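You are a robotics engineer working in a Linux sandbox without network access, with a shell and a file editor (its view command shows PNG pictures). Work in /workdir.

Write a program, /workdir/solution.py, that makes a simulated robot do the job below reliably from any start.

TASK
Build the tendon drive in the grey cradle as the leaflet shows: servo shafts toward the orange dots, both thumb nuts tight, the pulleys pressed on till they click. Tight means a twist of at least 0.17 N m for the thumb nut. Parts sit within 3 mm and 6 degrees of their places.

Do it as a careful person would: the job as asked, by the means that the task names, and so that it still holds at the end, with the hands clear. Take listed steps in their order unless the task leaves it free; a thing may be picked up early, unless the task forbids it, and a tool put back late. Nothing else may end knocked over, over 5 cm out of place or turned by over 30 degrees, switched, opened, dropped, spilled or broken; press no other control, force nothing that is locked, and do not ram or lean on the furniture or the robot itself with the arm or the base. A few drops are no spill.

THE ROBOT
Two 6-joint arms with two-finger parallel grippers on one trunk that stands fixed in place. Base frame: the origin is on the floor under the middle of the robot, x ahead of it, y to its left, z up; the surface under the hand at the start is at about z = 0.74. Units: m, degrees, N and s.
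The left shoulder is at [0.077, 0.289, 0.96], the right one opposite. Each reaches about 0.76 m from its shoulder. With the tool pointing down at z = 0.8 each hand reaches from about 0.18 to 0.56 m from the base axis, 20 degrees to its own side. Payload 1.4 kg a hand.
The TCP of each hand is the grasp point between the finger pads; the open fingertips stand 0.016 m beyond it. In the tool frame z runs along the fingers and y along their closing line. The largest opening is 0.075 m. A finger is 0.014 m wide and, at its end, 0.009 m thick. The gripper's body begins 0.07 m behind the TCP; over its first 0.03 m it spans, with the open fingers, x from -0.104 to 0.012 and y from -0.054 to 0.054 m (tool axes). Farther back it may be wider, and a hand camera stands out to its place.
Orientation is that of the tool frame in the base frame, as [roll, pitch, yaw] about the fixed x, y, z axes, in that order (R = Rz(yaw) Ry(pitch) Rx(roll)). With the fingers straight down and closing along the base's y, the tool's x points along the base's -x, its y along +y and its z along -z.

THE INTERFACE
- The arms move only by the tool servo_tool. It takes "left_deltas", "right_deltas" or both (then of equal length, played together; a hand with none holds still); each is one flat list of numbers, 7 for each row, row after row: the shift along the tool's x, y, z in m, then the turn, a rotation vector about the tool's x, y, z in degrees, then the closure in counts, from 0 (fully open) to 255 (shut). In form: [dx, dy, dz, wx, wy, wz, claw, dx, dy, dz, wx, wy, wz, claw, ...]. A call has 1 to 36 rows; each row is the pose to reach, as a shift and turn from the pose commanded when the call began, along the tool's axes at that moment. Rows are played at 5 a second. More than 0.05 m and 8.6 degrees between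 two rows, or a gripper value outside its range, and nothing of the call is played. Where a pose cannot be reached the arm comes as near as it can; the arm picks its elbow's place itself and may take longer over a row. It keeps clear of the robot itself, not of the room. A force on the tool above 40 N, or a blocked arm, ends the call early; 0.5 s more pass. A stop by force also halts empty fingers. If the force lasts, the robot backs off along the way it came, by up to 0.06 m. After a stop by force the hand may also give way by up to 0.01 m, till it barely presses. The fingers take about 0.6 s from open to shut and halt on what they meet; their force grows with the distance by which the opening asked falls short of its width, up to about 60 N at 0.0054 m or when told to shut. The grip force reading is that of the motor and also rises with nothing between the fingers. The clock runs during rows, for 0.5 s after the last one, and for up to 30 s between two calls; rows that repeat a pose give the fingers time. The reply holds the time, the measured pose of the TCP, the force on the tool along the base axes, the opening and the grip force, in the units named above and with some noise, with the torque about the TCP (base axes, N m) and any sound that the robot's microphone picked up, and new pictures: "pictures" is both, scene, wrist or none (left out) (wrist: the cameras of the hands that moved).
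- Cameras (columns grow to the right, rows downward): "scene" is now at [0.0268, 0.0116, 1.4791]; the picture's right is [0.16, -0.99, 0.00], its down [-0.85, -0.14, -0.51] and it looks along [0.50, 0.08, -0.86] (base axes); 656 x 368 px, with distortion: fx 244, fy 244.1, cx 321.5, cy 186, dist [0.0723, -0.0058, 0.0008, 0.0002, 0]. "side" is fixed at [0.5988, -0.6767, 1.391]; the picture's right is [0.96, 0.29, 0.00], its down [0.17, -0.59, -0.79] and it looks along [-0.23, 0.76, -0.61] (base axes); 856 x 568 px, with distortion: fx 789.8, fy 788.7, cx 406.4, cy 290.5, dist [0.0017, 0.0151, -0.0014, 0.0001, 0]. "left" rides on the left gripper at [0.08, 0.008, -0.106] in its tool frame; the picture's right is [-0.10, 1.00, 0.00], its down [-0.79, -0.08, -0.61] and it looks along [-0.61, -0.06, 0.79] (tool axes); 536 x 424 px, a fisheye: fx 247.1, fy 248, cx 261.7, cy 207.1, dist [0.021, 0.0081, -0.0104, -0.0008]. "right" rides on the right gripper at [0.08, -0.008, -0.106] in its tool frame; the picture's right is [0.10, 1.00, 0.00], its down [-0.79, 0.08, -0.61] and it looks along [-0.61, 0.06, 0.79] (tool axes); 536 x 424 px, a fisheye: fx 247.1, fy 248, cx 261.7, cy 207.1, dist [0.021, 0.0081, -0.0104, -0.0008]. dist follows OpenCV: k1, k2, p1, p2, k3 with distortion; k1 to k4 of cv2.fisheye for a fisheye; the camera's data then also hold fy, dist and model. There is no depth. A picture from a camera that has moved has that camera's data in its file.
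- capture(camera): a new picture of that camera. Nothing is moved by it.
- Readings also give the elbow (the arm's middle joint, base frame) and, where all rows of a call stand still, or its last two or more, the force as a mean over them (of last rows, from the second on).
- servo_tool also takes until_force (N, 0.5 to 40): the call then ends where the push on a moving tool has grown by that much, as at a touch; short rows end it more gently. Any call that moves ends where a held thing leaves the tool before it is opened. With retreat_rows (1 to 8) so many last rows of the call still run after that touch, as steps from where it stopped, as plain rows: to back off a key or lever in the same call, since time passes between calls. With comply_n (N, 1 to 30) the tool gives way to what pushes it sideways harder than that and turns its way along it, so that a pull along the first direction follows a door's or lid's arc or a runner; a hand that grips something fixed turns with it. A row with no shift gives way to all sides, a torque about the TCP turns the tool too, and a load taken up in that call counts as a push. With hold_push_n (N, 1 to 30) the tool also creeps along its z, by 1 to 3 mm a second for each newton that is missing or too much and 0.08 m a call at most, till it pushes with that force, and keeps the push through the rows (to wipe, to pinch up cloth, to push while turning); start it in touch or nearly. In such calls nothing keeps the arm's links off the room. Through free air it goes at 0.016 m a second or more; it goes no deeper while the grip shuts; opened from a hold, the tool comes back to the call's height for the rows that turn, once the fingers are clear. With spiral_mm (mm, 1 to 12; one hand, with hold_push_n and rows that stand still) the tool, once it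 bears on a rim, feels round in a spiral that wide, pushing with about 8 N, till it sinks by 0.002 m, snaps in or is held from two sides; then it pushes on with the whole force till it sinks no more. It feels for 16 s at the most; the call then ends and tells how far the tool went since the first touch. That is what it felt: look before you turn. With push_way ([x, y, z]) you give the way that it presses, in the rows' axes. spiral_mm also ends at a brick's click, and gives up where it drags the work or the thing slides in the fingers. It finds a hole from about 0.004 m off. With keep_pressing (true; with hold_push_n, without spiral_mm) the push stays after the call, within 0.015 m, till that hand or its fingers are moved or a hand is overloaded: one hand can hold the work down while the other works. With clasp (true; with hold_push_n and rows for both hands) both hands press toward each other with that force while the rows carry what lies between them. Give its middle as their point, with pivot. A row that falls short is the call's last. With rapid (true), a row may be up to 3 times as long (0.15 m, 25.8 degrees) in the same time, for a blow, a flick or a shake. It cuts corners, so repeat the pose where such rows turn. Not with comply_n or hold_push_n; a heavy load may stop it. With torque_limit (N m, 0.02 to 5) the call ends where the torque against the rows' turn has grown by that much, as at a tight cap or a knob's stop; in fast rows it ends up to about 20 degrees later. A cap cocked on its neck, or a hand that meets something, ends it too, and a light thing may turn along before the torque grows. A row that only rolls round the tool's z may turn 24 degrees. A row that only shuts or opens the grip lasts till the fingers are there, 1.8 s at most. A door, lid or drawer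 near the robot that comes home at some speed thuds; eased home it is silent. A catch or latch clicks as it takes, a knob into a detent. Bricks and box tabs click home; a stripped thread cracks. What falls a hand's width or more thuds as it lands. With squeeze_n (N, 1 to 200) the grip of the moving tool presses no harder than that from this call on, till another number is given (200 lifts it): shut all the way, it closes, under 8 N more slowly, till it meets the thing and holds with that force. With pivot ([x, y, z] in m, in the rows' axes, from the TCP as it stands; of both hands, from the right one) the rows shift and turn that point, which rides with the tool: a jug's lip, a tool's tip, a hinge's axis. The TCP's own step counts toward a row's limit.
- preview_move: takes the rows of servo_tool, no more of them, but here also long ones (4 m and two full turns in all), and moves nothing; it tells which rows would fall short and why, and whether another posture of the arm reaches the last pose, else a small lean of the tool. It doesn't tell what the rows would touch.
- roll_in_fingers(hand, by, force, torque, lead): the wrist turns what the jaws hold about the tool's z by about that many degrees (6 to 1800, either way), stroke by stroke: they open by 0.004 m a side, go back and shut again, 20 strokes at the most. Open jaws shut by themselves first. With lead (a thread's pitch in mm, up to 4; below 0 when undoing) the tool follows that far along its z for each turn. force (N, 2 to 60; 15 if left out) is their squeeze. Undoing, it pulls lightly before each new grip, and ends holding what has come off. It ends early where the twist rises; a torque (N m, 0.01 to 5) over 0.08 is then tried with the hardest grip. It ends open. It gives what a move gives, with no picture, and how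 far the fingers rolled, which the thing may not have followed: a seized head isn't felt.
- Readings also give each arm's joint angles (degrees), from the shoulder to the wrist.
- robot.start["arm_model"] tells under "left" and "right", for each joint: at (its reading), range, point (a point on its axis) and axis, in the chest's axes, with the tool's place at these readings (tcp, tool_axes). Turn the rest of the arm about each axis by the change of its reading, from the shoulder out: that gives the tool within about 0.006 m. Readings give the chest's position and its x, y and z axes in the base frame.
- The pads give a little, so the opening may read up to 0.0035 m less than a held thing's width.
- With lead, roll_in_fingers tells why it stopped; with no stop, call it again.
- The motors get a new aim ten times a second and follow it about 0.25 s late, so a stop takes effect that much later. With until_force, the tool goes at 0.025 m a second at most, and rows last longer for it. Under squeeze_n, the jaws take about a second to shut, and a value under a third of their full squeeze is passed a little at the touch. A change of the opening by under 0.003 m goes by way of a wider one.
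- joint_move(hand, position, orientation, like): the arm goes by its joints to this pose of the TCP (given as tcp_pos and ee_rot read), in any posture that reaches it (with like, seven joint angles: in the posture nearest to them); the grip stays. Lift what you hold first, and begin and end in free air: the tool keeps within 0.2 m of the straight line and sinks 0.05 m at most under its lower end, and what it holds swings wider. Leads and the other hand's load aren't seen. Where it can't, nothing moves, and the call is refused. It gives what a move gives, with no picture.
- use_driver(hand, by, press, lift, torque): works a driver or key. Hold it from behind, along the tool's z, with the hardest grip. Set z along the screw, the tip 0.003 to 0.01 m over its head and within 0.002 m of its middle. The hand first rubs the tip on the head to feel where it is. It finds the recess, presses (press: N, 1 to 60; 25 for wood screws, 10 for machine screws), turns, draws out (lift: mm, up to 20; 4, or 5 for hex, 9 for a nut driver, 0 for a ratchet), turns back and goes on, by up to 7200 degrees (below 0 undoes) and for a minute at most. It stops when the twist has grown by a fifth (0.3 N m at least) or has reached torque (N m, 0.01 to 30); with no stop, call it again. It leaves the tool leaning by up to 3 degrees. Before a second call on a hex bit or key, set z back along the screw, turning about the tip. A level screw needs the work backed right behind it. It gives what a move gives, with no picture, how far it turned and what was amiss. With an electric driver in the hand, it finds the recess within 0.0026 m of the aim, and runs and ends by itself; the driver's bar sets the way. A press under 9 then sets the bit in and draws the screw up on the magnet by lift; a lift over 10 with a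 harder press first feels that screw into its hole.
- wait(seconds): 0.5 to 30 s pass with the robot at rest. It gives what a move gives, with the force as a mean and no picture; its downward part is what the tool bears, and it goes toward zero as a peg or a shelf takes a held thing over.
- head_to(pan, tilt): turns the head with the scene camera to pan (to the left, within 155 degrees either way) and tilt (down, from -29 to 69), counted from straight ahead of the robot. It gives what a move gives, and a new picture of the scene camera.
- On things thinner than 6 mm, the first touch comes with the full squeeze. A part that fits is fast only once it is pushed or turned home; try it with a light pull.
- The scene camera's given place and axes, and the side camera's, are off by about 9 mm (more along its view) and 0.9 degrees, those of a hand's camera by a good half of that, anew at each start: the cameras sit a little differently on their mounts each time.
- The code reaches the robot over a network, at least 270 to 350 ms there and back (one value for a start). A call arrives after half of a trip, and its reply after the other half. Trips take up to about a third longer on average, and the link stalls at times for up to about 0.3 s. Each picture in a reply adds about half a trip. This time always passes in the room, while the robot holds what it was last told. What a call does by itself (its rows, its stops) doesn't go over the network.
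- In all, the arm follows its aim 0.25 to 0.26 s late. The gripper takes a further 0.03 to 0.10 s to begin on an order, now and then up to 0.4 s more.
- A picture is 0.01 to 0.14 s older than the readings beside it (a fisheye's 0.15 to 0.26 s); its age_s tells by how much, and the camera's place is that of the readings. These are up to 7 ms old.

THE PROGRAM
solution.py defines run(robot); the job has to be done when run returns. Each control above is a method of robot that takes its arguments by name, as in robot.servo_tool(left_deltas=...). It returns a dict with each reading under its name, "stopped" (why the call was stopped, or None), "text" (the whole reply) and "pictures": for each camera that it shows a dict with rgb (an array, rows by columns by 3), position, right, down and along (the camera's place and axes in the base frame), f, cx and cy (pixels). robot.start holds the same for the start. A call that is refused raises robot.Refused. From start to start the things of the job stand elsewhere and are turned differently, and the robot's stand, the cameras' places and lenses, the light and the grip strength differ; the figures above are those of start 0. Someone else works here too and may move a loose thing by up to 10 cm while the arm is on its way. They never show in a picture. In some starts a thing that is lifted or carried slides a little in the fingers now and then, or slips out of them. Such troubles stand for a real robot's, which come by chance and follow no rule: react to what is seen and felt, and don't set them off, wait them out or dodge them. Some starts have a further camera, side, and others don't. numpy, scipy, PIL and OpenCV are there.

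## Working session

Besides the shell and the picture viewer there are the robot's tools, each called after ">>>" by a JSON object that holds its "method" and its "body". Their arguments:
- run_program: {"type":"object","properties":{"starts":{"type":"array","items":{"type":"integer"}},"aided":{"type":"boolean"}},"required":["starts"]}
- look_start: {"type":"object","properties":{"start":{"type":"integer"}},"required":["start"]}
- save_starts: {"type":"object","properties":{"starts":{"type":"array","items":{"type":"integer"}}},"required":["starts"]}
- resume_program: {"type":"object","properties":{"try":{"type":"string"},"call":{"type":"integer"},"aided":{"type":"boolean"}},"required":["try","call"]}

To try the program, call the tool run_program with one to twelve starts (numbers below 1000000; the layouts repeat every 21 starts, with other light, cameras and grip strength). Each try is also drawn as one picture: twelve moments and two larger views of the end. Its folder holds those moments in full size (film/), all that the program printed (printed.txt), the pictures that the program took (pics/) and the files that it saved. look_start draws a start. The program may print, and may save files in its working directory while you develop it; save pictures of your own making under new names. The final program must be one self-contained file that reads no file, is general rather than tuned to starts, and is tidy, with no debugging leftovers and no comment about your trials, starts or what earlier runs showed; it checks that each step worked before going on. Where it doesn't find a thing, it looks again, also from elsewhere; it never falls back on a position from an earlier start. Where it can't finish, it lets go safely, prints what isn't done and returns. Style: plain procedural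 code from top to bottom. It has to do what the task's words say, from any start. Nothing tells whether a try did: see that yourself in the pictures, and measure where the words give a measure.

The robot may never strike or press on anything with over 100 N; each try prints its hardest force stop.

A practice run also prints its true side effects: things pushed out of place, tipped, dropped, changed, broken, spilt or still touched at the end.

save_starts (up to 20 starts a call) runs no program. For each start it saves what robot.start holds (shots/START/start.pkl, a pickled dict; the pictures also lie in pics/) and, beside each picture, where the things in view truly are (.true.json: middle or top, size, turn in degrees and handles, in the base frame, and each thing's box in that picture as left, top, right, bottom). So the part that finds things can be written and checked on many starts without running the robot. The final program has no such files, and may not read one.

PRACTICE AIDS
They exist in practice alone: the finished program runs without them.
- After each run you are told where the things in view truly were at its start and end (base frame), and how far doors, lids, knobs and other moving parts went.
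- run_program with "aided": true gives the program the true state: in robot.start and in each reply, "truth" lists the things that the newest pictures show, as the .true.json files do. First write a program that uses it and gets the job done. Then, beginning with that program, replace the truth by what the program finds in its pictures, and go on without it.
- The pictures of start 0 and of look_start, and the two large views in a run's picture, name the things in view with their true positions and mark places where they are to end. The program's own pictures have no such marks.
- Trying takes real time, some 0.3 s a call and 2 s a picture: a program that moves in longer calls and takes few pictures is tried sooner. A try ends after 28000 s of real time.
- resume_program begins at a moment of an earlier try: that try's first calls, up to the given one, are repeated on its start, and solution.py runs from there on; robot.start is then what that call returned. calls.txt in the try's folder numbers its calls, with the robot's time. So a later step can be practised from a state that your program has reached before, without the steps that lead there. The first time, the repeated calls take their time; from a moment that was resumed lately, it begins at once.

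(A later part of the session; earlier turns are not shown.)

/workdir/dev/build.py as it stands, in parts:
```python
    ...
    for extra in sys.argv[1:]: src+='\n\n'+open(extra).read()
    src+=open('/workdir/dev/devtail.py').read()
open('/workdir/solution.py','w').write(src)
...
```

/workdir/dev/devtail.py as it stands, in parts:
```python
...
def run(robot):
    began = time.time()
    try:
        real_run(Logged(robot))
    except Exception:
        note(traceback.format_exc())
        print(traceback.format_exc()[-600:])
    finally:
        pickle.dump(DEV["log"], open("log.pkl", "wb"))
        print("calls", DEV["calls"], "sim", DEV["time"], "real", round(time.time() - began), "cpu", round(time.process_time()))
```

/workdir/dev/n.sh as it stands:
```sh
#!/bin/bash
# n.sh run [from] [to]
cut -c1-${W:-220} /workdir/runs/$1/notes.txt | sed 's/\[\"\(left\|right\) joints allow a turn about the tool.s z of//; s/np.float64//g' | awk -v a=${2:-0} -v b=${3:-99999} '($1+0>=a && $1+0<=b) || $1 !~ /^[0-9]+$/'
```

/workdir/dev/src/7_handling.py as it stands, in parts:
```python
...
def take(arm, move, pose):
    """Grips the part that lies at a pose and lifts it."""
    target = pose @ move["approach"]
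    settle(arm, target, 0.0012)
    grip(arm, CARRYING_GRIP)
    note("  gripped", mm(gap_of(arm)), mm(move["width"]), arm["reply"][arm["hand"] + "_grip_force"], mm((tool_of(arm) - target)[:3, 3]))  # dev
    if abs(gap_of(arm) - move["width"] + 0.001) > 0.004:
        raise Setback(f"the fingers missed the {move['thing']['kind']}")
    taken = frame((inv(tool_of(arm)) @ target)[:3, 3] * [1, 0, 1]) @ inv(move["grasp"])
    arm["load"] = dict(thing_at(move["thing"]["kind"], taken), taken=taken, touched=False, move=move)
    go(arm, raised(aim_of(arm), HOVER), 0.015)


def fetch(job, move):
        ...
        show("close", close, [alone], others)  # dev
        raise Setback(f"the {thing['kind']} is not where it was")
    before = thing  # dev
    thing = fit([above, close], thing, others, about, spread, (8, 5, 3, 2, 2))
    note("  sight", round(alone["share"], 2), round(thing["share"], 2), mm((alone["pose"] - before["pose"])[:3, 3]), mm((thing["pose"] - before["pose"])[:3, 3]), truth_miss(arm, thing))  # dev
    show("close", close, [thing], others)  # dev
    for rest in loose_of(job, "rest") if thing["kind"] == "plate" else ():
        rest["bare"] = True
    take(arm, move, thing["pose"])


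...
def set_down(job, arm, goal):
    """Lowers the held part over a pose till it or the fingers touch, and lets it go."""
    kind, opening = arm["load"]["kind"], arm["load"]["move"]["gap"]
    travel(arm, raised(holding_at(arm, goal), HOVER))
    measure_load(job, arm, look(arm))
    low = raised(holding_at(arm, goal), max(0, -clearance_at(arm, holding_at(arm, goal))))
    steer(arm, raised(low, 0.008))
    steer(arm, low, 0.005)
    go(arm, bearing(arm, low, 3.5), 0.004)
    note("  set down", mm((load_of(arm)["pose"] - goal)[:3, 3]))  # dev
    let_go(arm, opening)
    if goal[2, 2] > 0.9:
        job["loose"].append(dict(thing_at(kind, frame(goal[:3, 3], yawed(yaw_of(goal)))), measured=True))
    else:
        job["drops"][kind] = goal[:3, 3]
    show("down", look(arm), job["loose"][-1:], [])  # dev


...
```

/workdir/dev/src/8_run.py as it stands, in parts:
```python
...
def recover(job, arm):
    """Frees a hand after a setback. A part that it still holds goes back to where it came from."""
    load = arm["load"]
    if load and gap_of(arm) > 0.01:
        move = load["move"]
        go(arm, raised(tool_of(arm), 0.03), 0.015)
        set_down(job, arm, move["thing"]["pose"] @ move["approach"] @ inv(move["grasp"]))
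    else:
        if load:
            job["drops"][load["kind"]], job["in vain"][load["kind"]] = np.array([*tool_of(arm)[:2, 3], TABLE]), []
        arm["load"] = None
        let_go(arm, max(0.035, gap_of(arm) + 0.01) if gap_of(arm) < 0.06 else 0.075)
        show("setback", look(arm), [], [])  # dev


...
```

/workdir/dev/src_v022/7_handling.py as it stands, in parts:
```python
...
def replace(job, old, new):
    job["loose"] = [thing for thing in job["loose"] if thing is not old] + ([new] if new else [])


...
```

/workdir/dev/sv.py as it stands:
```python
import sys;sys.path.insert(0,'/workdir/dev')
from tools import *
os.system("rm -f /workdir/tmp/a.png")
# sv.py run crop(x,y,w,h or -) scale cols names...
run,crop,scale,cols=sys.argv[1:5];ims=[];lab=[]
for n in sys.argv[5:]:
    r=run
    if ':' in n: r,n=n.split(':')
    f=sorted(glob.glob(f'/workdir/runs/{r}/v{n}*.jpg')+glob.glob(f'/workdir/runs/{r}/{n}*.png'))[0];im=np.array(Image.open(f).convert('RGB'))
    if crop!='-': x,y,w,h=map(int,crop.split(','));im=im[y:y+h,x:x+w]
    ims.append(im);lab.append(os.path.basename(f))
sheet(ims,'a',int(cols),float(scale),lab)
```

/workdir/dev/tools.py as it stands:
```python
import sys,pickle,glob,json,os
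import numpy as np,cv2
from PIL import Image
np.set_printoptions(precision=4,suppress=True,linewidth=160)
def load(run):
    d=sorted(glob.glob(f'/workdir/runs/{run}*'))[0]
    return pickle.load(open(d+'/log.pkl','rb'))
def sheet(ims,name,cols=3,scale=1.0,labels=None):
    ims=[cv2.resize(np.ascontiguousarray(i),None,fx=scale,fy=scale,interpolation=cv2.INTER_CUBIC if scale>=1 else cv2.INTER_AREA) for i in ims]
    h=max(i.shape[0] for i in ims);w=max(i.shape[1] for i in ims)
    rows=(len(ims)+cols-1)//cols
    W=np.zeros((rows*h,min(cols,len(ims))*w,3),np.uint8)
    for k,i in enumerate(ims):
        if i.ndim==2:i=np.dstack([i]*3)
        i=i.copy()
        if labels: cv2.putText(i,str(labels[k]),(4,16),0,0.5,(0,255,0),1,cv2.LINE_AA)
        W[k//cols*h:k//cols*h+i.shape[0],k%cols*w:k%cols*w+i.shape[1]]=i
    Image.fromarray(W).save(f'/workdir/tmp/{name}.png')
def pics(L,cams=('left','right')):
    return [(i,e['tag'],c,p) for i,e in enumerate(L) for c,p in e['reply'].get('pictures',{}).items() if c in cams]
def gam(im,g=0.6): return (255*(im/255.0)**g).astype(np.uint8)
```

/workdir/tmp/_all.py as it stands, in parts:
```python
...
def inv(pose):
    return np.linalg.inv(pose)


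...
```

>>> {"method": "run_program", "body": {"starts": [21,25,29,30,33,35], "aided": true}}

```text
start 21: the program ran to its end; ended at 113 s after 37 calls; force stops 0; side effects: wh servo0 is still touched; picture: runs/023_start21/film.png
truly, at the start (base frame, m): servo middle [0.375, 0.267, 0.765], turned 27.0 degrees; servo middle [0.517, -0.002, 0.765], turned -150.0 degrees; servo middle [0.344, -0.042, 0.765], turned -167.0 degrees; clamp plate middle [0.61, 0.054, 0.756], turned -95.0 degrees; thumb nut middle [0.416, -0.233, 0.746], turned -107.0 degrees; thumb nut middle [0.383, -0.167, 0.746], turned -78.0 degrees; tendon pulley middle [0.487, -0.118, 0.747], turned 179.0 degrees; tendon pulley middle [0.591, -0.109, 0.747], turned -72.0 degrees; tendon pulley middle [0.664, -0.086, 0.747], turned -58.0 degrees; plate rest middle [0.61, 0.054, 0.747], turned -95.0 degrees
truly, at the end (base frame, m): servo middle [0.439, 0.0, 0.816], turned 90.0 degrees; servo middle [0.517, -0.002, 0.765], turned -150.0 degrees; servo middle [0.344, -0.042, 0.765], turned -167.0 degrees; clamp plate middle [0.61, 0.054, 0.756], turned -95.0 degrees; thumb nut middle [0.416, -0.233, 0.746], turned -107.0 degrees; thumb nut middle [0.383, -0.167, 0.746], turned -78.0 degrees; tendon pulley middle [0.487, -0.118, 0.747], turned 179.0 degrees; tendon pulley middle [0.591, -0.109, 0.747], turned -72.0 degrees; tendon pulley middle [0.664, -0.086, 0.747], turned -58.0 degrees; plate rest middle [0.61, 0.054, 0.747], turned -95.0 degrees; leaflet middle [0.818, 0.103, 0.873], turned -93.0 degrees
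~~~~~~~^^^^^^^^^^^^^^^^^^^^^^^^^^^^^^^^^^
  File "solution.py", line 1115, in measure_load
    show("load", view, [seen], job["built"])  # dev
    ~~~~^^^^^^^^^^^^^^^^^^^^^^^^^^^^^^^^^^^^
  File "solution.py", line 1488, in show
    "arms": {arm["hand"]: pickle.loads(pickle.dumps({key: arm[key] for key in ("mount", "offsets", "trim", "load")})) for arm in DEV.get("arms", ())}})
                                       ~~~~~~~~~~~~^^^^^^^^^^^^^^^^^^^^^^^^^^^^^^^^^^^^^^^^^^^^^^^^^^^^^^^^^^^^^^^^^
_pickle.PicklingError: Can't pickle <class '<run_path>.Logged'>: import of module '<run_path>' failed

calls 37 sim 112.8 real 122 cpu 30

start 25: the program ran to its end; ended at 117 s after 41 calls; force stops 0; side effects: wh servo0 is still touched; picture: runs/023_start25/film.png
truly, at the start (base frame, m): servo middle [0.383, 0.057, 0.765], turned -29.0 degrees; servo middle [0.491, -0.126, 0.765], turned 156.0 degrees; servo middle [0.523, 0.291, 0.765], turned 151.0 degrees; clamp plate middle [0.671, 0.08, 0.756], turned -114.0 degrees; thumb nut middle [0.544, 0.186, 0.746], turned 51.0 degrees; thumb nut middle [0.699, -0.175, 0.746], turned -175.0 degrees; tendon pulley middle [0.592, -0.12, 0.747], turned -151.0 degrees; tendon pulley middle [0.715, -0.059, 0.747], turned 42.0 degrees; tendon pulley middle [0.424, -0.108, 0.747], turned 148.0 degrees; folded orange t-shirt middle [0.516, -0.487, 0.792], turned -90.0 degrees; folded orange t-shirt middle [0.516, -0.492, 0.771], turned -89.0 degrees; folded orange t-shirt middle [0.516, -0.487, 0.75], turned -91.0 degrees; plate rest middle [0.671, 0.08, 0.747], turned -114.0 degrees
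truly, at the end (base frame, m): servo middle [0.486, 0.048, 0.813], turned 89.0 degrees; servo middle [0.491, -0.126, 0.765], turned 156.0 degrees; servo middle [0.523, 0.291, 0.765], turned 151.0 degrees; clamp plate middle [0.671, 0.08, 0.756], turned -114.0 degrees; thumb nut middle [0.544, 0.186, 0.746], turned 51.0 degrees; thumb nut middle [0.699, -0.175, 0.746], turned -175.0 degrees; tendon pulley middle [0.592, -0.12, 0.747], turned -151.0 degrees; tendon pulley middle [0.715, -0.059, 0.747], turned 42.0 degrees; tendon pulley middle [0.424, -0.108, 0.747], turned 148.0 degrees; plate rest middle [0.671, 0.08, 0.747], turned -114.0 degrees; leaflet middle [0.896, 0.105, 0.873], turned -94.0 degrees
~~~~~~~^^^^^^^^^^^^^^^^^^^^^^^^^^^^^^^^^^
  File "solution.py", line 1115, in measure_load
    show("load", view, [seen], job["built"])  # dev
    ~~~~^^^^^^^^^^^^^^^^^^^^^^^^^^^^^^^^^^^^
  File "solution.py", line 1488, in show
    "arms": {arm["hand"]: pickle.loads(pickle.dumps({key: arm[key] for key in ("mount", "offsets", "trim", "load")})) for arm in DEV.get("arms", ())}})
                                       ~~~~~~~~~~~~^^^^^^^^^^^^^^^^^^^^^^^^^^^^^^^^^^^^^^^^^^^^^^^^^^^^^^^^^^^^^^^^^
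_pickle.PicklingError: Can't pickle <class '<run_path>.Logged'>: import of module '<run_path>' failed

calls 41 sim 117.2 real 115 cpu 29

start 29: the program ran to its end; ended at 123 s after 42 calls; force stops 0; side effects: wh servo2 is still touched; picture: runs/023_start29/film.png
truly, at the start (base frame, m): servo middle [0.574, 0.263, 0.765], turned -94.0 degrees; servo middle [0.627, 0.146, 0.765], turned -106.0 degrees; servo middle [0.537, 0.207, 0.765], turned 162.0 degrees; clamp plate middle [0.667, -0.085, 0.756], turned -85.0 degrees; thumb nut middle [0.45, 0.006, 0.746], turned -133.0 degrees; thumb nut middle [0.741, 0.105, 0.746], turned 60.0 degrees; tendon pulley middle [0.462, -0.186, 0.747], turned 66.0 degrees; tendon pulley middle [0.444, -0.068, 0.747], turned -160.0 degrees; tendon pulley middle [0.424, 0.083, 0.747], turned 24.0 degrees; plate rest middle [0.667, -0.085, 0.747], turned -85.0 degrees
truly, at the end (base frame, m): servo middle [0.574, 0.263, 0.765], turned -94.0 degrees; servo middle [0.627, 0.146, 0.765], turned -106.0 degrees; servo middle [0.539, 0.003, 0.813], turned 90.0 degrees; clamp plate middle [0.667, -0.085, 0.756], turned -85.0 degrees; thumb nut middle [0.45, 0.006, 0.746], turned -133.0 degrees; thumb nut middle [0.741, 0.105, 0.746], turned 60.0 degrees; tendon pulley middle [0.462, -0.186, 0.747], turned 66.0 degrees; tendon pulley middle [0.444, -0.068, 0.747], turned -160.0 degrees; tendon pulley middle [0.424, 0.083, 0.747], turned 24.0 degrees; plate rest middle [0.667, -0.085, 0.747], turned -85.0 degrees; leaflet middle [0.911, 0.011, 0.873], turned -89.0 degrees
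~~~~~~~^^^^^^^^^^^^^^^^^^^^^^^^^^^^^^^^^^
  File "solution.py", line 1115, in measure_load
    show("load", view, [seen], job["built"])  # dev
    ~~~~^^^^^^^^^^^^^^^^^^^^^^^^^^^^^^^^^^^^
  File "solution.py", line 1488, in show
    "arms": {arm["hand"]: pickle.loads(pickle.dumps({key: arm[key] for key in ("mount", "offsets", "trim", "load")})) for arm in DEV.get("arms", ())}})
                                       ~~~~~~~~~~~~^^^^^^^^^^^^^^^^^^^^^^^^^^^^^^^^^^^^^^^^^^^^^^^^^^^^^^^^^^^^^^^^^
_pickle.PicklingError: Can't pickle <class '<run_path>.Logged'>: import of module '<run_path>' failed

calls 42 sim 122.8 real 127 cpu 31

start 30: the program ran to its end; ended at 112 s after 37 calls; force stops 0; side effects: wh servo1 is still touched; picture: runs/023_start30/film.png
truly, at the start (base frame, m): servo middle [0.686, 0.289, 0.765], turned 113.0 degrees; servo middle [0.435, 0.229, 0.765], turned -120.0 degrees; servo middle [0.443, 0.343, 0.765], turned -39.0 degrees; clamp plate middle [0.619, 0.15, 0.756], turned -93.0 degrees; thumb nut middle [0.442, -0.204, 0.746], turned -34.0 degrees; thumb nut middle [0.505, -0.099, 0.746], turned 146.0 degrees; tendon pulley middle [0.44, -0.149, 0.747], turned -59.0 degrees; tendon pulley middle [0.407, 0.098, 0.747], turned -95.0 degrees; tendon pulley middle [0.718, 0.069, 0.747], turned -173.0 degrees; plate rest middle [0.619, 0.15, 0.747], turned -93.0 degrees
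truly, at the end (base frame, m): servo middle [0.686, 0.289, 0.765], turned 113.0 degrees; servo middle [0.486, 0.088, 0.813], turned -90.0 degrees; servo middle [0.443, 0.343, 0.765], turned -39.0 degrees; clamp plate middle [0.619, 0.15, 0.756], turned -93.0 degrees; thumb nut middle [0.442, -0.204, 0.746], turned -34.0 degrees; thumb nut middle [0.505, -0.099, 0.746], turned 146.0 degrees; tendon pulley middle [0.44, -0.149, 0.747], turned -59.0 degrees; tendon pulley middle [0.407, 0.098, 0.747], turned -95.0 degrees; tendon pulley middle [0.718, 0.069, 0.747], turned -173.0 degrees; plate rest middle [0.619, 0.15, 0.747], turned -93.0 degrees; leaflet middle [0.878, 0.151, 0.873], turned -90.0 degrees
~~~~~~~^^^^^^^^^^^^^^^^^^^^^^^^^^^^^^^^^^
  File "solution.py", line 1115, in measure_load
    show("load", view, [seen], job["built"])  # dev
    ~~~~^^^^^^^^^^^^^^^^^^^^^^^^^^^^^^^^^^^^
  File "solution.py", line 1488, in show
    "arms": {arm["hand"]: pickle.loads(pickle.dumps({key: arm[key] for key in ("mount", "offsets", "trim", "load")})) for arm in DEV.get("arms", ())}})
                                       ~~~~~~~~~~~~^^^^^^^^^^^^^^^^^^^^^^^^^^^^^^^^^^^^^^^^^^^^^^^^^^^^^^^^^^^^^^^^^
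_pickle.PicklingError: Can't pickle <class '<run_path>.Logged'>: import of module '<run_path>' failed

calls 37 sim 111.9 real 124 cpu 30

start 33: the program ran to its end; ended at 113 s after 38 calls; force stops 0; side effects: wh servo1 is still touched; picture: runs/023_start33/film.png
truly, at the start (base frame, m): servo middle [0.396, -0.06, 0.765], turned 28.0 degrees; servo middle [0.386, 0.046, 0.765], turned 149.0 degrees; servo middle [0.572, 0.03, 0.765], turned 7.0 degrees; clamp plate middle [0.666, 0.019, 0.756], turned -67.0 degrees; thumb nut middle [0.61, 0.241, 0.746], turned -17.0 degrees; thumb nut middle [0.527, -0.147, 0.746], turned 113.0 degrees; tendon pulley middle [0.454, 0.195, 0.747], turned -125.0 degrees; tendon pulley middle [0.465, -0.178, 0.747], turned -177.0 degrees; tendon pulley middle [0.365, -0.173, 0.747], turned 81.0 degrees; folded orange t-shirt middle [0.516, -0.537, 0.792], turned -90.0 degrees; folded orange t-shirt middle [0.516, -0.542, 0.771], turned -89.0 degrees; folded orange t-shirt middle [0.516, -0.537, 0.75], turned -91.0 degrees
truly, at the end (base frame, m): servo middle [0.396, -0.06, 0.765], turned 28.0 degrees; servo middle [0.483, 0.0, 0.814], turned 90.0 degrees; servo middle [0.572, 0.03, 0.765], turned 7.0 degrees; clamp plate middle [0.666, 0.019, 0.756], turned -67.0 degrees; thumb nut middle [0.61, 0.241, 0.746], turned -17.0 degrees; thumb nut middle [0.527, -0.147, 0.746], turned 113.0 degrees; tendon pulley middle [0.454, 0.195, 0.747], turned -125.0 degrees; tendon pulley middle [0.465, -0.178, 0.747], turned -177.0 degrees; tendon pulley middle [0.365, -0.173, 0.747], turned 81.0 degrees; plate rest middle [0.666, 0.019, 0.747], turned -67.0 degrees; leaflet middle [0.889, 0.102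, 0.873], turned -87.0 degrees
~~~~~~~^^^^^^^^^^^^^^^^^^^^^^^^^^^^^^^^^^
  File "solution.py", line 1115, in measure_load
    show("load", view, [seen], job["built"])  # dev
    ~~~~^^^^^^^^^^^^^^^^^^^^^^^^^^^^^^^^^^^^
  File "solution.py", line 1488, in show
    "arms": {arm["hand"]: pickle.loads(pickle.dumps({key: arm[key] for key in ("mount", "offsets", "trim", "load")})) for arm in DEV.get("arms", ())}})
                                       ~~~~~~~~~~~~^^^^^^^^^^^^^^^^^^^^^^^^^^^^^^^^^^^^^^^^^^^^^^^^^^^^^^^^^^^^^^^^^
_pickle.PicklingError: Can't pickle <class '<run_path>.Logged'>: import of module '<run_path>' failed

calls 38 sim 112.3 real 114 cpu 31

start 35: the program ran to its end; ended at 111 s after 36 calls; force stops 0; side effects: wh servo1 is still touched; picture: runs/023_start35/film.png
truly, at the start (base frame, m): servo middle [0.469, 0.186, 0.765], turned 13.0 degrees; servo middle [0.429, -0.13, 0.765], turned 132.0 degrees; servo middle [0.399, 0.243, 0.765], turned 77.0 degrees; clamp plate middle [0.615, -0.006, 0.756], turned -84.0 degrees; thumb nut middle [0.401, 0.029, 0.746], turned -107.0 degrees; thumb nut middle [0.62, -0.199, 0.746], turned 174.0 degrees; tendon pulley middle [0.491, -0.156, 0.747], turned -119.0 degrees; tendon pulley middle [0.552, -0.176, 0.747], turned 173.0 degrees; tendon pulley middle [0.44, -0.27, 0.747], turned 27.0 degrees; folded orange t-shirt middle [0.516, -0.537, 0.792], turned -90.0 degrees; folded orange t-shirt middle [0.516, -0.542, 0.771], turned -89.0 degrees; folded orange t-shirt middle [0.516, -0.537, 0.75], turned -91.0 degrees; plate rest middle [0.615, -0.006, 0.747], turned -84.0 degrees
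truly, at the end (base frame, m): servo middle [0.469, 0.186, 0.765], turned 13.0 degrees; servo middle [0.484, -0.003, 0.807], turned 90.0 degrees; servo middle [0.399, 0.243, 0.765], turned 77.0 degrees; clamp plate middle [0.615, -0.006, 0.756], turned -84.0 degrees; thumb nut middle [0.401, 0.029, 0.746], turned -107.0 degrees; thumb nut middle [0.62, -0.199, 0.746], turned 174.0 degrees; tendon pulley middle [0.491, -0.156, 0.747], turned -119.0 degrees; tendon pulley middle [0.552, -0.176, 0.747], turned 173.0 degrees; tendon pulley middle [0.44, -0.27, 0.747], turned 27.0 degrees; plate rest middle [0.615, -0.006, 0.747], turned -84.0 degrees; leaflet middle [0.804, -0.065, 0.873], turned -97.0 degrees
~~~~~~~^^^^^^^^^^^^^^^^^^^^^^^^^^^^^^^^^^
  File "solution.py", line 1115, in measure_load
    show("load", view, [seen], job["built"])  # dev
    ~~~~^^^^^^^^^^^^^^^^^^^^^^^^^^^^^^^^^^^^
  File "solution.py", line 1488, in show
    "arms": {arm["hand"]: pickle.loads(pickle.dumps({key: arm[key] for key in ("mount", "offsets", "trim", "load")})) for arm in DEV.get("arms", ())}})
                                       ~~~~~~~~~~~~^^^^^^^^^^^^^^^^^^^^^^^^^^^^^^^^^^^^^^^^^^^^^^^^^^^^^^^^^^^^^^^^^
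_pickle.PicklingError: Can't pickle <class '<run_path>.Logged'>: import of module '<run_path>' failed

calls 36 sim 110.9 real 109 cpu 31
```

```bash
cd /workdir; python3 - <<'E'
def sub(f,a,b,n=1):
    s=open(f).read();assert s.count(a)>=1,(f,a);open(f,'w').write(s.replace(a,b) if n==0 else s.replace(a,b,n))
f='dev/src/7_handling.py'
sub(f,'''touched=False, move=move)''','''touched=False, opening=move["gap"], origin=move["origin"])''')
sub(f,'''arm["load"]["move"]["gap"]''','''arm["load"]["opening"]''')
sub(f,'''    take(arm, move, thing["pose"])
''','''    move["origin"] = thing["pose"] @ approach @ inv(move["grasp"])
    take(arm, move, thing["pose"])
''')
f='dev/src/8_run.py'
sub(f,'''        move = load["move"]
''','')
sub(f,'''move["thing"]["pose"] @ move["approach"] @ inv(move["grasp"]))''','''load["origin"])''')
sub('dev/devtail.py','print(traceback.format_exc()[-600:])','print(traceback.format_exc().splitlines()[-1][:150])')
E
python3 dev/build.py; W=200 dev/n.sh 023_start21 20
```

```text
21 70s right cradle 0.95 [0.2 0.8 0.1]
21 70s   solved [439.   -0.6] [ 0.7  0.  -0.2  0.3 -0.7  0.6  0.7 -1.1  0.   0.2  0.1 -1.1  4.3] worst 1.4
24 83s CHECKPOINT servo
25 85s survey [('pl', 613.0, 57.0, 0.99), ('re', 613.0, 57.0, 0), ('se', 519.0, -1.0, 0.92), ('se', 374.0, 264.0, 0.83), ('se', 348.0, -43.0, 0.8), ('pu', 491.0, -116.0, 0.77), ('pu', 599.0, -107.0, 0
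25 85s MOVE servo [374. 264.] 122 left tilt 5 width 19.6 -> 1 [439.  -1.] -179 cost 1.2
27 94s     lies [0.85]
27 94s   inspect 0.85 [0.9 5.5 0. ] 4 (0, 0, 0)
27 94s MOVE servo [375. 270.] 118 left tilt 5 width 19.6 -> 1 [439.  -1.] -179 cost 1.2
29 98s   sight 0.78 [0.4 0.2 0. ] ERR [0.6 4.  0. ] true [-61. 267.   0.] tilt 0
30 99s     settled 1 [-0.6  0.4 -0.9] 0.26
32 102s   sight 0.72 0.75 [-0.3  0.5 -0.2] [ 0.1 -0.4 -1.2] ERR [ 0.7  3.6 -1.2] true [-61. 267.   0.] tilt 0
33 104s     settled 1 [-0.8  0.  -0.8] 0.23
34 105s   gripped 19.3 19.6 27.2 [-0.8 -0.3 -0.8]
35 107s CHECKPOINT held
37 113s     work 0.88 [ 0.6  0.6 -0.2] [-0.1 -0.1  0. ]
37 113s     load [0.74, 0.72, 0.49, 0.63] [ 0.2 -0.1  1.2] [ 0.1 -0.6  0. ] gap 18.8 ERR [-0.6  0.4  2. ] true [ 3.  0. 51.] tilt 0
37 113s Traceback (most recent call last):
  File "solution.py", line 1540, in run
    real_run(Logged(robot))
    ~~~~~~~~^^^^^^^^^^^^^^^
  File "solution.py", line 1407, in run
    build(job)
    ~~~~~^^^^^
  File "solution.py", line 1417, in build
    attempt(job, move_next, kind)
    ~~~~~~~^^^^^^^^^^^^^^^^^^^^^^
  File "solution.py", line 1387, in attempt
    step(job, *arguments)
    ~~~~^^^^^^^^^^^^^^^^^
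  File "solution.py", line 1366, in move_next
    install(job, move)
    ~~~~~~~^^^^^^^^^^^
  File "solution.py", line 1332, in install
    insert(job, arm, goal)
    ~~~~~~^^^^^^^^^^^^^^^^
  File "solution.py", line 1253, in insert
    measure_load(job, arm, look_at_work(job, arm))
    ~~~~~~~~~~~~^^^^^^^^^^^^^^^^^^^^^^^^^^^^^^^^^^
  File "solution.py", line 1115, in measure_load
    show("load", view, [seen], job["built"])  # dev
    ~~~~^^^^^^^^^^^^^^^^^^^^^^^^^^^^^^^^^^^^
  File "solution.py", line 1488, in show
    "arms": {arm["hand"]: pickle.loads(pickle.dumps({key: arm[key] for key in ("mount", "offsets", "trim", "load")})) for arm in DEV.get("arms", ())}})
                                       ~~~~~~~~~~~~^^^^^^^^^^^^^^^^^^^^^^^^^^^^^^^^^^^^^^^^^^^^^^^^^^^^^^^^^^^^^^^^^
_pickle.PicklingError: Can't pickle <class '<run_path>.Logged'>: import of module '<run_path>' failed
```

>>> {"method": "run_program", "body": {"starts": [21,25,29,30,33,35], "aided": true}}

```text
start 21: the program ran to its end; ended at 1237 s after 615 calls; force stops 0; side effects: none; picture: runs/024_start21/film.png
truly, at the start (base frame, m): servo middle [0.375, 0.267, 0.765], turned 27.0 degrees; servo middle [0.517, -0.002, 0.765], turned -150.0 degrees; servo middle [0.344, -0.042, 0.765], turned -167.0 degrees; clamp plate middle [0.61, 0.054, 0.756], turned -95.0 degrees; thumb nut middle [0.416, -0.233, 0.746], turned -107.0 degrees; thumb nut middle [0.383, -0.167, 0.746], turned -78.0 degrees; tendon pulley middle [0.487, -0.118, 0.747], turned 179.0 degrees; tendon pulley middle [0.591, -0.109, 0.747], turned -72.0 degrees; tendon pulley middle [0.664, -0.086, 0.747], turned -58.0 degrees; plate rest middle [0.61, 0.054, 0.747], turned -95.0 degrees
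truly, at the end (base frame, m): servo middle [0.436, 0.0, 0.771], turned 89.0 degrees; servo middle [0.436, -0.038, 0.771], turned -90.0 degrees; servo middle [0.436, 0.038, 0.771], turned -90.0 degrees; clamp plate middle [0.436, 0.0, 0.785], turned -90.0 degrees; thumb nut middle [0.436, 0.085, 0.794], turned 16.0 degrees; thumb nut middle [0.436, -0.085, 0.794], turned -20.0 degrees; tendon pulley middle [0.446, -0.038, 0.796], turned 171.0 degrees; tendon pulley middle [0.426, 0.0, 0.796], turned -2.0 degrees; tendon pulley middle [0.446, 0.038, 0.796], turned -8.0 degrees
The tendon drive is built.
calls 615 sim 1237.0 real 966 cpu 129

start 25: the program ran to its end; ended at 1335 s after 680 calls; force stops 2, the hardest at 40 N; side effects: none; picture: runs/024_start25/film.png
truly, at the start (base frame, m): servo middle [0.383, 0.057, 0.765], turned -29.0 degrees; servo middle [0.491, -0.126, 0.765], turned 156.0 degrees; servo middle [0.523, 0.291, 0.765], turned 151.0 degrees; clamp plate middle [0.671, 0.08, 0.756], turned -114.0 degrees; thumb nut middle [0.544, 0.186, 0.746], turned 51.0 degrees; thumb nut middle [0.699, -0.175, 0.746], turned -175.0 degrees; tendon pulley middle [0.592, -0.12, 0.747], turned -151.0 degrees; tendon pulley middle [0.715, -0.059, 0.747], turned 42.0 degrees; tendon pulley middle [0.424, -0.108, 0.747], turned 148.0 degrees; folded orange t-shirt middle [0.516, -0.487, 0.792], turned -90.0 degrees; folded orange t-shirt middle [0.516, -0.492, 0.771], turned -89.0 degrees; folded orange t-shirt middle [0.516, -0.487, 0.75], turned -91.0 degrees; plate rest middle [0.671, 0.08, 0.747], turned -114.0 degrees
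truly, at the end (base frame, m): servo middle [0.486, 0.05, 0.771], turned 90.0 degrees; servo middle [0.486, 0.012, 0.771], turned -90.0 degrees; servo middle [0.486, 0.088, 0.771], turned -90.0 degrees; clamp plate middle [0.486, 0.05, 0.785], turned -90.0 degrees; thumb nut middle [0.486, 0.135, 0.794], turned -83.0 degrees; thumb nut middle [0.486, -0.035, 0.794], turned -29.0 degrees; tendon pulley middle [0.476, 0.05, 0.796], turned -109.0 degrees; tendon pulley middle [0.496, 0.012, 0.796], turned 14.0 degrees; tendon pulley middle [0.496, 0.088, 0.796], turned 149.0 degrees
the nut is not where it was
the left arm did not get there: stopped in row 2 (left hand): the force on the tool passed its limit at 40 N (the readings are from after the stop); the commanded pose is now the measured one
the left arm did not get there: stopped in row 3 (left hand): the force on the tool passed its limit at 40 N (the readings are from after the stop); the commanded pose is now the measured one
The tendon drive is built.
calls 680 sim 1335.0 real 1063 cpu 151

start 29: the program ran to its end; ended at 543 s after 201 calls; force stops 0; side effects: none; picture: runs/024_start29/film.png
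truly, at the start (base frame, m): servo middle [0.574, 0.263, 0.765], turned -94.0 degrees; servo middle [0.627, 0.146, 0.765], turned -106.0 degrees; servo middle [0.537, 0.207, 0.765], turned 162.0 degrees; clamp plate middle [0.667, -0.085, 0.756], turned -85.0 degrees; thumb nut middle [0.45, 0.006, 0.746], turned -133.0 degrees; thumb nut middle [0.741, 0.105, 0.746], turned 60.0 degrees; tendon pulley middle [0.462, -0.186, 0.747], turned 66.0 degrees; tendon pulley middle [0.444, -0.068, 0.747], turned -160.0 degrees; tendon pulley middle [0.424, 0.083, 0.747], turned 24.0 degrees; plate rest middle [0.667, -0.085, 0.747], turned -85.0 degrees
truly, at the end (base frame, m): servo middle [0.536, 0.038, 0.771], turned -90.0 degrees; servo middle [0.536, -0.038, 0.771], turned -90.0 degrees; servo middle [0.536, 0.0, 0.771], turned 90.0 degrees; clamp plate middle [0.667, -0.085, 0.756], turned -85.0 degrees; thumb nut middle [0.45, 0.006, 0.746], turned -133.0 degrees; thumb nut middle [0.741, 0.105, 0.746], turned 60.0 degrees; tendon pulley middle [0.462, -0.186, 0.747], turned 66.0 degrees; tendon pulley middle [0.444, -0.068, 0.747], turned -160.0 degrees; tendon pulley middle [0.424, 0.083, 0.747], turned 24.0 degrees
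the plate is out of the hands' reach
the plate is out of the hands' reach
the plate is out of the hands' reach
the plate is out of the hands' reach
the plate is out of the hands' reach
the plate is out of the hands' reach
the plate is out of the hands' reach
the plate is out of the hands' reach
Not done: 1 x plate, 2 x nut, 3 x pulley
calls 201 sim 542.9 real 458 cpu 143

start 30: the program ran to its end; ended at 1044 s after 485 calls; force stops 0; side effects: none; picture: runs/024_start30/film.png
truly, at the start (base frame, m): servo middle [0.686, 0.289, 0.765], turned 113.0 degrees; servo middle [0.435, 0.229, 0.765], turned -120.0 degrees; servo middle [0.443, 0.343, 0.765], turned -39.0 degrees; clamp plate middle [0.619, 0.15, 0.756], turned -93.0 degrees; thumb nut middle [0.442, -0.204, 0.746], turned -34.0 degrees; thumb nut middle [0.505, -0.099, 0.746], turned 146.0 degrees; tendon pulley middle [0.44, -0.149, 0.747], turned -59.0 degrees; tendon pulley middle [0.407, 0.098, 0.747], turned -95.0 degrees; tendon pulley middle [0.718, 0.069, 0.747], turned -173.0 degrees; plate rest middle [0.619, 0.15, 0.747], turned -93.0 degrees
truly, at the end (base frame, m): servo middle [0.486, 0.05, 0.771], turned 90.0 degrees; servo middle [0.486, 0.088, 0.771], turned -90.0 degrees; servo middle [0.486, 0.012, 0.771], turned -90.0 degrees; clamp plate middle [0.486, 0.05, 0.785], turned -90.0 degrees; thumb nut middle [0.486, -0.035, 0.794], turned -115.0 degrees; thumb nut middle [0.505, -0.099, 0.746], turned 146.0 degrees; tendon pulley middle [0.44, -0.149, 0.747], turned -59.0 degrees; tendon pulley middle [0.407, 0.098, 0.747], turned -95.0 degrees; tendon pulley middle [0.718, 0.069, 0.747], turned -173.0 degrees
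the nut is not where it was
the nut is not where it was
the nut is not where it was
the nut is not where it was
the nut is not where it was
the nut is not where it was
the nut is not where it was
the nut is not where it was
the nut is not where it was
Not done: 1 x nut, 3 x pulley
calls 485 sim 1043.6 real 750 cpu 113

start 33: the program ran to its end; ended at 1327 s after 680 calls; force stops 0; side effects: none; picture: runs/024_start33/film.png
truly, at the start (base frame, m): servo middle [0.396, -0.06, 0.765], turned 28.0 degrees; servo middle [0.386, 0.046, 0.765], turned 149.0 degrees; servo middle [0.572, 0.03, 0.765], turned 7.0 degrees; clamp plate middle [0.666, 0.019, 0.756], turned -67.0 degrees; thumb nut middle [0.61, 0.241, 0.746], turned -17.0 degrees; thumb nut middle [0.527, -0.147, 0.746], turned 113.0 degrees; tendon pulley middle [0.454, 0.195, 0.747], turned -125.0 degrees; tendon pulley middle [0.465, -0.178, 0.747], turned -177.0 degrees; tendon pulley middle [0.365, -0.173, 0.747], turned 81.0 degrees; folded orange t-shirt middle [0.516, -0.537, 0.792], turned -90.0 degrees; folded orange t-shirt middle [0.516, -0.542, 0.771], turned -89.0 degrees; folded orange t-shirt middle [0.516, -0.537, 0.75], turned -91.0 degrees
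truly, at the end (base frame, m): servo middle [0.486, -0.038, 0.771], turned -90.0 degrees; servo middle [0.486, 0.0, 0.771], turned 90.0 degrees; servo middle [0.486, 0.038, 0.771], turned -90.0 degrees; clamp plate middle [0.487, 0.0, 0.785], turned -90.0 degrees; thumb nut middle [0.486, 0.085, 0.794], turned 27.0 degrees; thumb nut middle [0.486, -0.085, 0.794], turned -173.0 degrees; tendon pulley middle [0.496, 0.038, 0.796], turned -116.0 degrees; tendon pulley middle [0.476, 0.0, 0.796], turned -178.0 degrees; tendon pulley middle [0.496, -0.038, 0.796], turned 58.0 degrees
The tendon drive is built.
calls 680 sim 1326.5 real 1144 cpu 125

start 35: the program ran to its end; ended at 639 s after 281 calls; force stops 0; side effects: none; picture: runs/024_start35/film.png
truly, at the start (base frame, m): servo middle [0.469, 0.186, 0.765], turned 13.0 degrees; servo middle [0.429, -0.13, 0.765], turned 132.0 degrees; servo middle [0.399, 0.243, 0.765], turned 77.0 degrees; clamp plate middle [0.615, -0.006, 0.756], turned -84.0 degrees; thumb nut middle [0.401, 0.029, 0.746], turned -107.0 degrees; thumb nut middle [0.62, -0.199, 0.746], turned 174.0 degrees; tendon pulley middle [0.491, -0.156, 0.747], turned -119.0 degrees; tendon pulley middle [0.552, -0.176, 0.747], turned 173.0 degrees; tendon pulley middle [0.44, -0.27, 0.747], turned 27.0 degrees; folded orange t-shirt middle [0.516, -0.537, 0.792], turned -90.0 degrees; folded orange t-shirt middle [0.516, -0.542, 0.771], turned -89.0 degrees; folded orange t-shirt middle [0.516, -0.537, 0.75], turned -91.0 degrees; plate rest middle [0.615, -0.006, 0.747], turned -84.0 degrees
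truly, at the end (base frame, m): servo middle [0.637, 0.21, 0.765], turned 3.0 degrees; servo middle [0.486, 0.0, 0.771], turned 90.0 degrees; servo middle [0.486, -0.038, 0.771], turned -90.0 degrees; clamp plate middle [0.615, -0.006, 0.756], turned -84.0 degrees; thumb nut middle [0.401, 0.029, 0.746], turned -107.0 degrees; thumb nut middle [0.62, -0.199, 0.746], turned 174.0 degrees; tendon pulley middle [0.491, -0.156, 0.747], turned -119.0 degrees; tendon pulley middle [0.552, -0.176, 0.747], turned 173.0 degrees; tendon pulley middle [0.44, -0.27, 0.747], turned 27.0 degrees
the right arm did not get there: stopped in row 5 (right hand): the held thing left the tool; the commanded pose is now the measured one
the right arm did not get there: stopped in row 5 (right hand): the held thing left the tool; the commanded pose is now the measured one
the left arm did not get there: stopped in row 8 (left hand): the held thing left the tool; the commanded pose is now the measured one
the servo is not where it was
the left arm did not get there: out of reach
the left arm did not get there: out of reach
the left arm did not get there: out of reach
the servo is not where it was
the left arm did not get there: stopped in row 19 (left hand): the arm was blocked; the commanded pose is now the measured one
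the left arm did not get there: stopped in row 1 (left hand): the arm was blocked; the commanded pose is now the measured one
the left arm did not get there: stopped in row 2 (left hand): the arm was blocked; the commanded pose is now the measured one
the left arm did not get there: stopped in row 2 (left hand): the arm was blocked; the commanded pose is now the measured one
the left arm did not get there: stopped in row 2 (left hand): the arm was blocked; the commanded pose is now the measured one
the left arm did not get there: stopped in row 20 (left hand): the arm was blocked; the commanded pose is now the measured one
the left arm did not get there: stopped in row 2 (left hand): the arm was blocked; the commanded pose is now the measured one
the left arm did not get there: stopped in row 2 (left hand): the arm was blocked; the commanded pose is now the measured one
Not done: 1 x servo, 1 x plate, 2 x nut, 3 x pulley
calls 281 sim 638.6 real 496 cpu 115
```

```bash
cd /workdir; python3 dev/s.py 024 | cut -c1-190 | awk '!s[substr($0,5,60)]++'
```

```text
== 024_start21
27 servo [375 269] 118 L t5 -> 1 c1.2  i0.85 s0.83 s0.75 g19.6 L19.5 L9.1 P0.2 check 0.73 [-0.2 -0.2 -0.1
63 servo [346 -44] -77 L t-0 -> 2 c6.2  i0.92 s0.87 s0.71 g18.9 L8.8 P-1.1 check 0.62 [-0. -0.8 0. 
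93 servo [519 -4] -59 L t20 -> 0 c7.6  i0.79 s0.75 s0.71 g19.2 L10.5 P-0.6 check 0.76 [-0.2 -0.1 -0.2
124 plate [614 53] -4 L t-20/0/r-12/s0 -> None c17.2  i0.97 s0.98 T0.3 s0.77 g45.7 set down [-1.8 1.1 12.8]
154 plate [479 232] 150 L t10/20/r0/s0 -> 0 c6.4  i0.97 s0.92 T-1.1 s0.89 g45.2 L9.1 P-0.3 check 0.97 [-0.7 0.4 0.1
190 nut [382 -167] 0 R t-0 -> 0 c2.9  i0.9 s0.84 T-1.5 s0.33 g23.7 L5.7 P5.2..........| check 0.93 [-0.1 0.2 0.1
317 nut [415 -233] 0 R t25 -> 1 c8.0  i0.95 s0.81 T-1.5 s0.68 g23.9 L10.9 L12.5 L6.9 P5.7...............| check 0.95 [0.3 0. 0.2
491 pulley [487 -118] 0 R t-0 -> 0 c4.4  i0.93 s0.97 T-1.2 s0.59 g26.6 L P-3.5! check 0.94 [-0.3 0.3 -0.2
521 pulley [592 -111] 0 R t20 -> 1 c4.6  i0.92 s0.92 T-0.0 s0.59 g26.8 L3.4 P! check 0.97 [-0. -0.2 -0.2
554 pulley [666 -87] 0 R t40 -> None c10.7  i0.97 s0.91 T-0.4 s0.35 g26.7 set down [0.4 3. 2.1]
583 pulley [352 167] 90 L t-0 -> 2 c1.8  i0.87 s0.87 T-0.5 s0.6 g27.3 L5.9 P-1.5! check 0.83 [-0.3 0.2 -0. 
== 024_start25
27 servo [377 60] 62 L t5 -> 1 c1.2  i0.73 s0.84 s0.79 g19.2 L8.5 P-1.9 check 0.74 [-0.3 0. -0.2
57 servo [515 302] -117 L t-0 -> 2 c8.0  i0.75 s0.84 s0.81 g19.1 L8.1 P0.7 check 0.54 [-0.2 -0.2 -0.1
89 servo [489 -121] -112 R t-0 -> None c13.2  i0.85 s0.8 s0.78 g18.8 set down [-1.3 -0.8 2.8]
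116 servo [380 39] -31 L t10 -> 0 c6.6  i0.71 s0.71 s0.73 g19.4 L16.2 L7.8 P1.3 check 0.77 [-0.3 0.1 -0.2
155 plate [667 93] -23 R t50/-84/r0/s0 -> None c21.8  i0.99 s0.99 s0.97 g45.2 set down [0.3 0.5 0.6]
184 plate [382 40] 0 L t10/20/r0/s0 -> 0 c7.3  i0.97 s0.93 T-0.4 s0.82 g45.3 L8.3 P-0.8 check 0.95 [0.4 -0.2 0.2
213 nut [537 194] 0 L t-0 -> 1 c3.0  i0.96 s0.93 T-0.6 s0.72 g23.8 L13.1 L12.4 L6.8 P6.1..........| check 0.8 [0.1 0.2 0.1
354 nut [699 -164] 0 R t45 -> None c13.3  i0.91 s0.03 SETBA the nut is not where it was
365 nut [610 -159] 0 R t30 -> 0 c7.8  i0.84 s0.79 T0.1 s0.63 g23.7 L P5.4...........| check 0.97 [0.3 0.1 0.3
522 pulley [421 -106] 0 L t-0 -> 2 c3.4  i0.92 s0.83 T9.7 s0.41 SETBA  the force on the tool passed 
534  SETBA  the force on the tool passed 
546 pulley [406 -103] 0 L t-0 -> 2 c2.3  i0.91 s0.8 T1.1 s0.59 g27.1 L-1.4 P-6.6! check 0.92 [-0.4 0.1 -0. 
581 pulley [590 -112] 0 R t20 -> 1 c4.6  i0.99 s0.96 T0.2 s0.68 g26.8 L6.8 P2.2 L1.1 P-3.3! check 0.94 [-0.6 -0.3 -0.5
628 pulley [713 -47] 0 R t52 -> None c14.2  i1.0 s0.94 T0.2 s0.68 g27.0 set down [0.3 -0.7 -1. ]
656 pulley [383 102] 70 L t15 -> 0 c3.5  i0.86 s0.91 T-0.5 s0.57 g26.9 L0.6 P-4.8! check 0.79 [-0.6 0.1 -0.2
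== 024_start29
26 servo [543 211] -108 L t25 -> 1 c3.2  i0.65 s0.82 s0.84 g18.8 L5.7 P-0.6 check 0.97 [-0.2 -0.4 -0.2
58 servo [580 268] -4 L t20 -> 2 c7.4  i0.85 s0.8 s0.77 g18.7 L31.9 L8.9 P1.3 check 0.62 [-0.2 -0.2 -0.2
94 servo [634 151] -16 L t35 -> 0 c8.6  i0.9 s0.85 s0.9 g19.4 L8.2 P0.2 check 0.73 [-0.1 -0.1 -0.2
125 plate [677 -81] 5 L t-20/-40/r0/s0 -> 0 cinf  i0.92 SETBA the plate is out of the hands' reach
135 plate [678 -82] 5 L t-20/-40/r0/s0 -> 0 cinf  i0.93 SETBA the plate is out of the hands' reach
145 plate [679 -86] 5 L t-20/-40/r0/s0 -> 0 cinf  i0.83 SETBA the plate is out of the hands' reach
155 plate [677 -81] 5 L t-20/-40/r0/s0 -> 0 cinf  i0.93 SETBA the plate is out of the hands' reach
185 plate [677 -81] 5 L t-20/-40/r0/s0 -> 0 cinf  i0.91 SETBA the plate is out of the hands' reach
195 plate [678 -81] 5 L t-20/-40/r0/s0 -> 0 cinf  i0.9 SETBA the plate is out of the hands' reach
== 024_start30
26 servo [431 228] -30 L t5 -> 2 c2.2  i0.81 s0.79 s0.77 g18.8 L8.6 P0.6 check 0.8 [-0.1 -0.2 -0.1
55 servo [439 344] 51 L t10 -> 0 c2.7  i0.85 s0.76 s0.79 g19.1 L7.4 P-0.2 check 0.82 [-0.2 -0.3 -0.1
84 servo [686 288] -157 L t40 -> None c14.4  i0.79 s0.78 s0.66 g19.6 set down [-1.3 -0.2 -2. ]
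106 servo [446 295] -120 L t5 -> 1 c6.4  i0.84 s0.83 s0.85 g19.1 L7.6 P-0.5 check 0.6 [-0.1 -0.4 -0. 
135 plate [618 149] -2 L t20/0/r12/s0 -> None c16.2  i0.97 s0.96 T0.4 s0.86 g45.1 set down [-2.5 -0.6 8.8]
164 plate [478 267] 90 L t10/20/r0/s0 -> 0 c6.4  i0.97 s0.91 T-0.5 s0.88 g45.0 L8.5 P0.3 check 0.96 [-0.9 0.6 0.4
194 nut [437 -209] 0 R t10 -> 0 c4.2  i0.94 s0.93 T-2.1 s0.74 g23.6 L7.3 P5.9..........| check 0.97 [0.1 0.2 0.1
321 nut [505 -105] 0 L t30 -> 1 c7.4  i0.88 s0.83 T3.5 SETBA the nut is not where it was
339 nut [504 -105] 0 L t30 -> 1 c7.4  i0.83 s0.79 T3.0 SETBA the nut is not where it was
359 nut [505 -105] 0 L t30 -> 1 c7.4  i0.86 s0.81 T3.0 SETBA the nut is not where it was
377 nut [505 -105] 0 L t30 -> 1 c7.4  i0.85 s0.8 T2.4 SETBA the nut is not where it was
394 nut [505 -105] 0 L t30 -> 1 c7.4  i0.89 s0.8 T2.3 SETBA the nut is not where it was
411 nut [505 -105] 0 L t30 -> 1 c7.9  i0.86 s0.69 T2.7 SETBA the nut is not where it was
431 nut [505 -105] 0 L t30 -> 1 c7.4  i0.84 s0.85 T2.6 SETBA the nut is not where it was
451 nut [505 -105] 0 L t30 -> 1 c7.9  i0.89 s0.78 T2.6 SETBA the nut is not where it was
469 nut [506 -105] 0 L t30 -> 1 c7.4  i0.82 s0.82 T2.4 SETBA the nut is not where it was
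== 024_start33
26 servo [393 41] -122 R t15 -> 1 c1.9  i0.81 s0.85 s0.87 g18.8 L10.2 P-1.2 check 0.74 [-0.1 -1.5 -0.1
56 servo [400 -65] 116 R t10 -> 0 c6.6  i0.72 s0.95 s0.85 g18.9 L L9.3 P0.6 check 0.75 [-0.1 -1. -0.1
95 servo [579 21] 95 L t45 -> None c15.4  i0.81 s0.79 s0.82 g19.2 set down [-0.9 0.5 -1.5]
119 servo [383 9] 60 L t10 -> 2 c7.0  i0.65 s0.64 s0.72 g19.1 L8.6 P-0.1 check 0.66 [-0.4 -0.5 -0.2
153 plate [674 7] 22 L t49/30/r8/s0 -> None c20.2  i0.89 s0.9 T0.1 s0.81 g45.3 set down [-0.4 -2.7 15. ]
182 plate [414 -309] -1 R t10/-20/r0/s0 -> 0 c6.9  i0.95 s0.91 T-0.6 s0.91 g44.9 L6.7 P-1.2 check 0.97 [-0.5 -0.3 -0.4
212 nut [529 -155] 0 R t5 -> 0 c3.7  i0.95 s0.81 T-0.1 s0.63 g23.3 L5.9 P5.7...........| check 0.96 [-0.3 0.2 0.1
345 nut [617 233] 0 L t20 -> 1 c6.2  i0.88 s0.79 T-0.3 s0.6 g23.8 L13.8 L5.9 P5.4..........| check 0.77 [0.2 -0.3 -0. 
498 pulley [366 -178] 0 R t-0 -> 0 c2.1  i0.86 s0.93 T-0.4 s0.6 g26.7 L P-0.6 L3.7 P1.3 L6.3 P3.2 L5.7 P2.4 L5.7 P2.6 L5.5 P2.7 L5.9 P3.1 L6.4 P3.1 L P2.4! check 0.93 [-0. -0.1 0.1
601 pulley [466 -185] 0 R t-0 -> 1 c2.2  i0.98 s0.99 T-0.2 s0.77 g26.8 L0.7 P-2.5! check 0.91 [-0.4 -0.1 -0. 
633 pulley [459 188] 0 L t-0 -> 2 c2.6  i0.95 s0.96 T-2.0 s0.71 g26.7 L6.7 P3.6 L6.1 P3.1 L0.1 P-3.2! check 0.95 [0. 0.4 0.2
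== 024_start35
26 servo [432 -163] -142 R t10 -> 1 c1.7  i0.71 s0.68 s0.64 g19.1 SETBA  the held thing left the tool;
45 servo [437 -158] -171 R t10 -> 1 c1.7  i0.65 s0.71 s0.66 g19.2 L5.8 P-1.8 check 0.59 [-0.3 -0.1 -0.2
73 servo [425 216] 163 L t5 -> None c13.0  i0.73 s0.71 s0.42 g18.9 set down [0.3 1.8 2.5]
102 servo [384 -55] 90 R t5 -> 0 c6.3  i0.94 s0.91 s0.82 g19.0 SETBA  the held thing left the tool;
119 servo [379 -59] 83 R t5 -> 0 c6.3  i0.94 s0.95 s0.81 g19.1 L18.8 L7.7 P0.5 check 0.5 [0. 1.2 0.1
157 servo [494 156] 99 L t-0 -> None c13.9  i0.85 s0.81 s0.52 g19.3 SETBA  the held thing left the tool;
178 servo [566 110] 83 L t40 -> None c15.7  i0.35 SETBA the servo is not where it was
180  SETBA the left arm did not get there: out of reach
191 servo [566 109] 83 L t40 -> None c15.8  i0.37 SETBA the servo is not where it was
193  SETBA  the arm was blocked; the comm
205 servo(90,0,0) [575 130] -7 L t46e -> None c9.7  i0.77 s0.67 T-1.1 SETBA  the arm was blocked; the comm
229 servo(90,0,0) [534 132] 0 L t19e -> None c9.4  i0.73 s0.57 T-2.3 s0.38 g53.0 set down [0.2 0.5 1.1]
255 servo(90,0,0) [445 226] 1 L t-20e -> None c2.2  i0.62 s0.7 T-2.2 s0.22 g53.1 set down [-2.3 -0.4 -3. ]
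```

```bash
cd /workdir; W=200 dev/n.sh 024_start30 321 334; ls runs/024_start30 | grep -E "^v3(2|3)"; python3 dev/sv.py 024_start30 - 0.6 3 $(ls runs/024_start30 | grep -E "^v3(2|3)[0-9]_(above|close|inspect)" | head -3 | cut -c2-4)
```

```text
321 699s     lies [0.88]
321 699s   inspect 0.88 [ 0.9 -3.  -0. ] 0 (0, 0, 0)
321 699s MOVE nut [ 505. -105.] 0 left tilt 30 width 24.4 -> 1 [484. 133.] 80 cost 7.4
323 704s   sight 0.83 [ 0.4 -0.5 -0. ] ERR [ 0.9 -4.5  0.5] true [  19.  -149.    -0.5] tilt 0
325 707s     settled 2 [ 0.5 -0.1 -1.5] 0.17
327 712s     table 3.5 [10.8, -8.9, 3.4]
329 714s SETBACK the nut is not where it was
v321_inspect.jpg
v323_above.jpg
v329_close.jpg
v332_setback.jpg
v336_survey.jpg
v339_inspect.jpg
```

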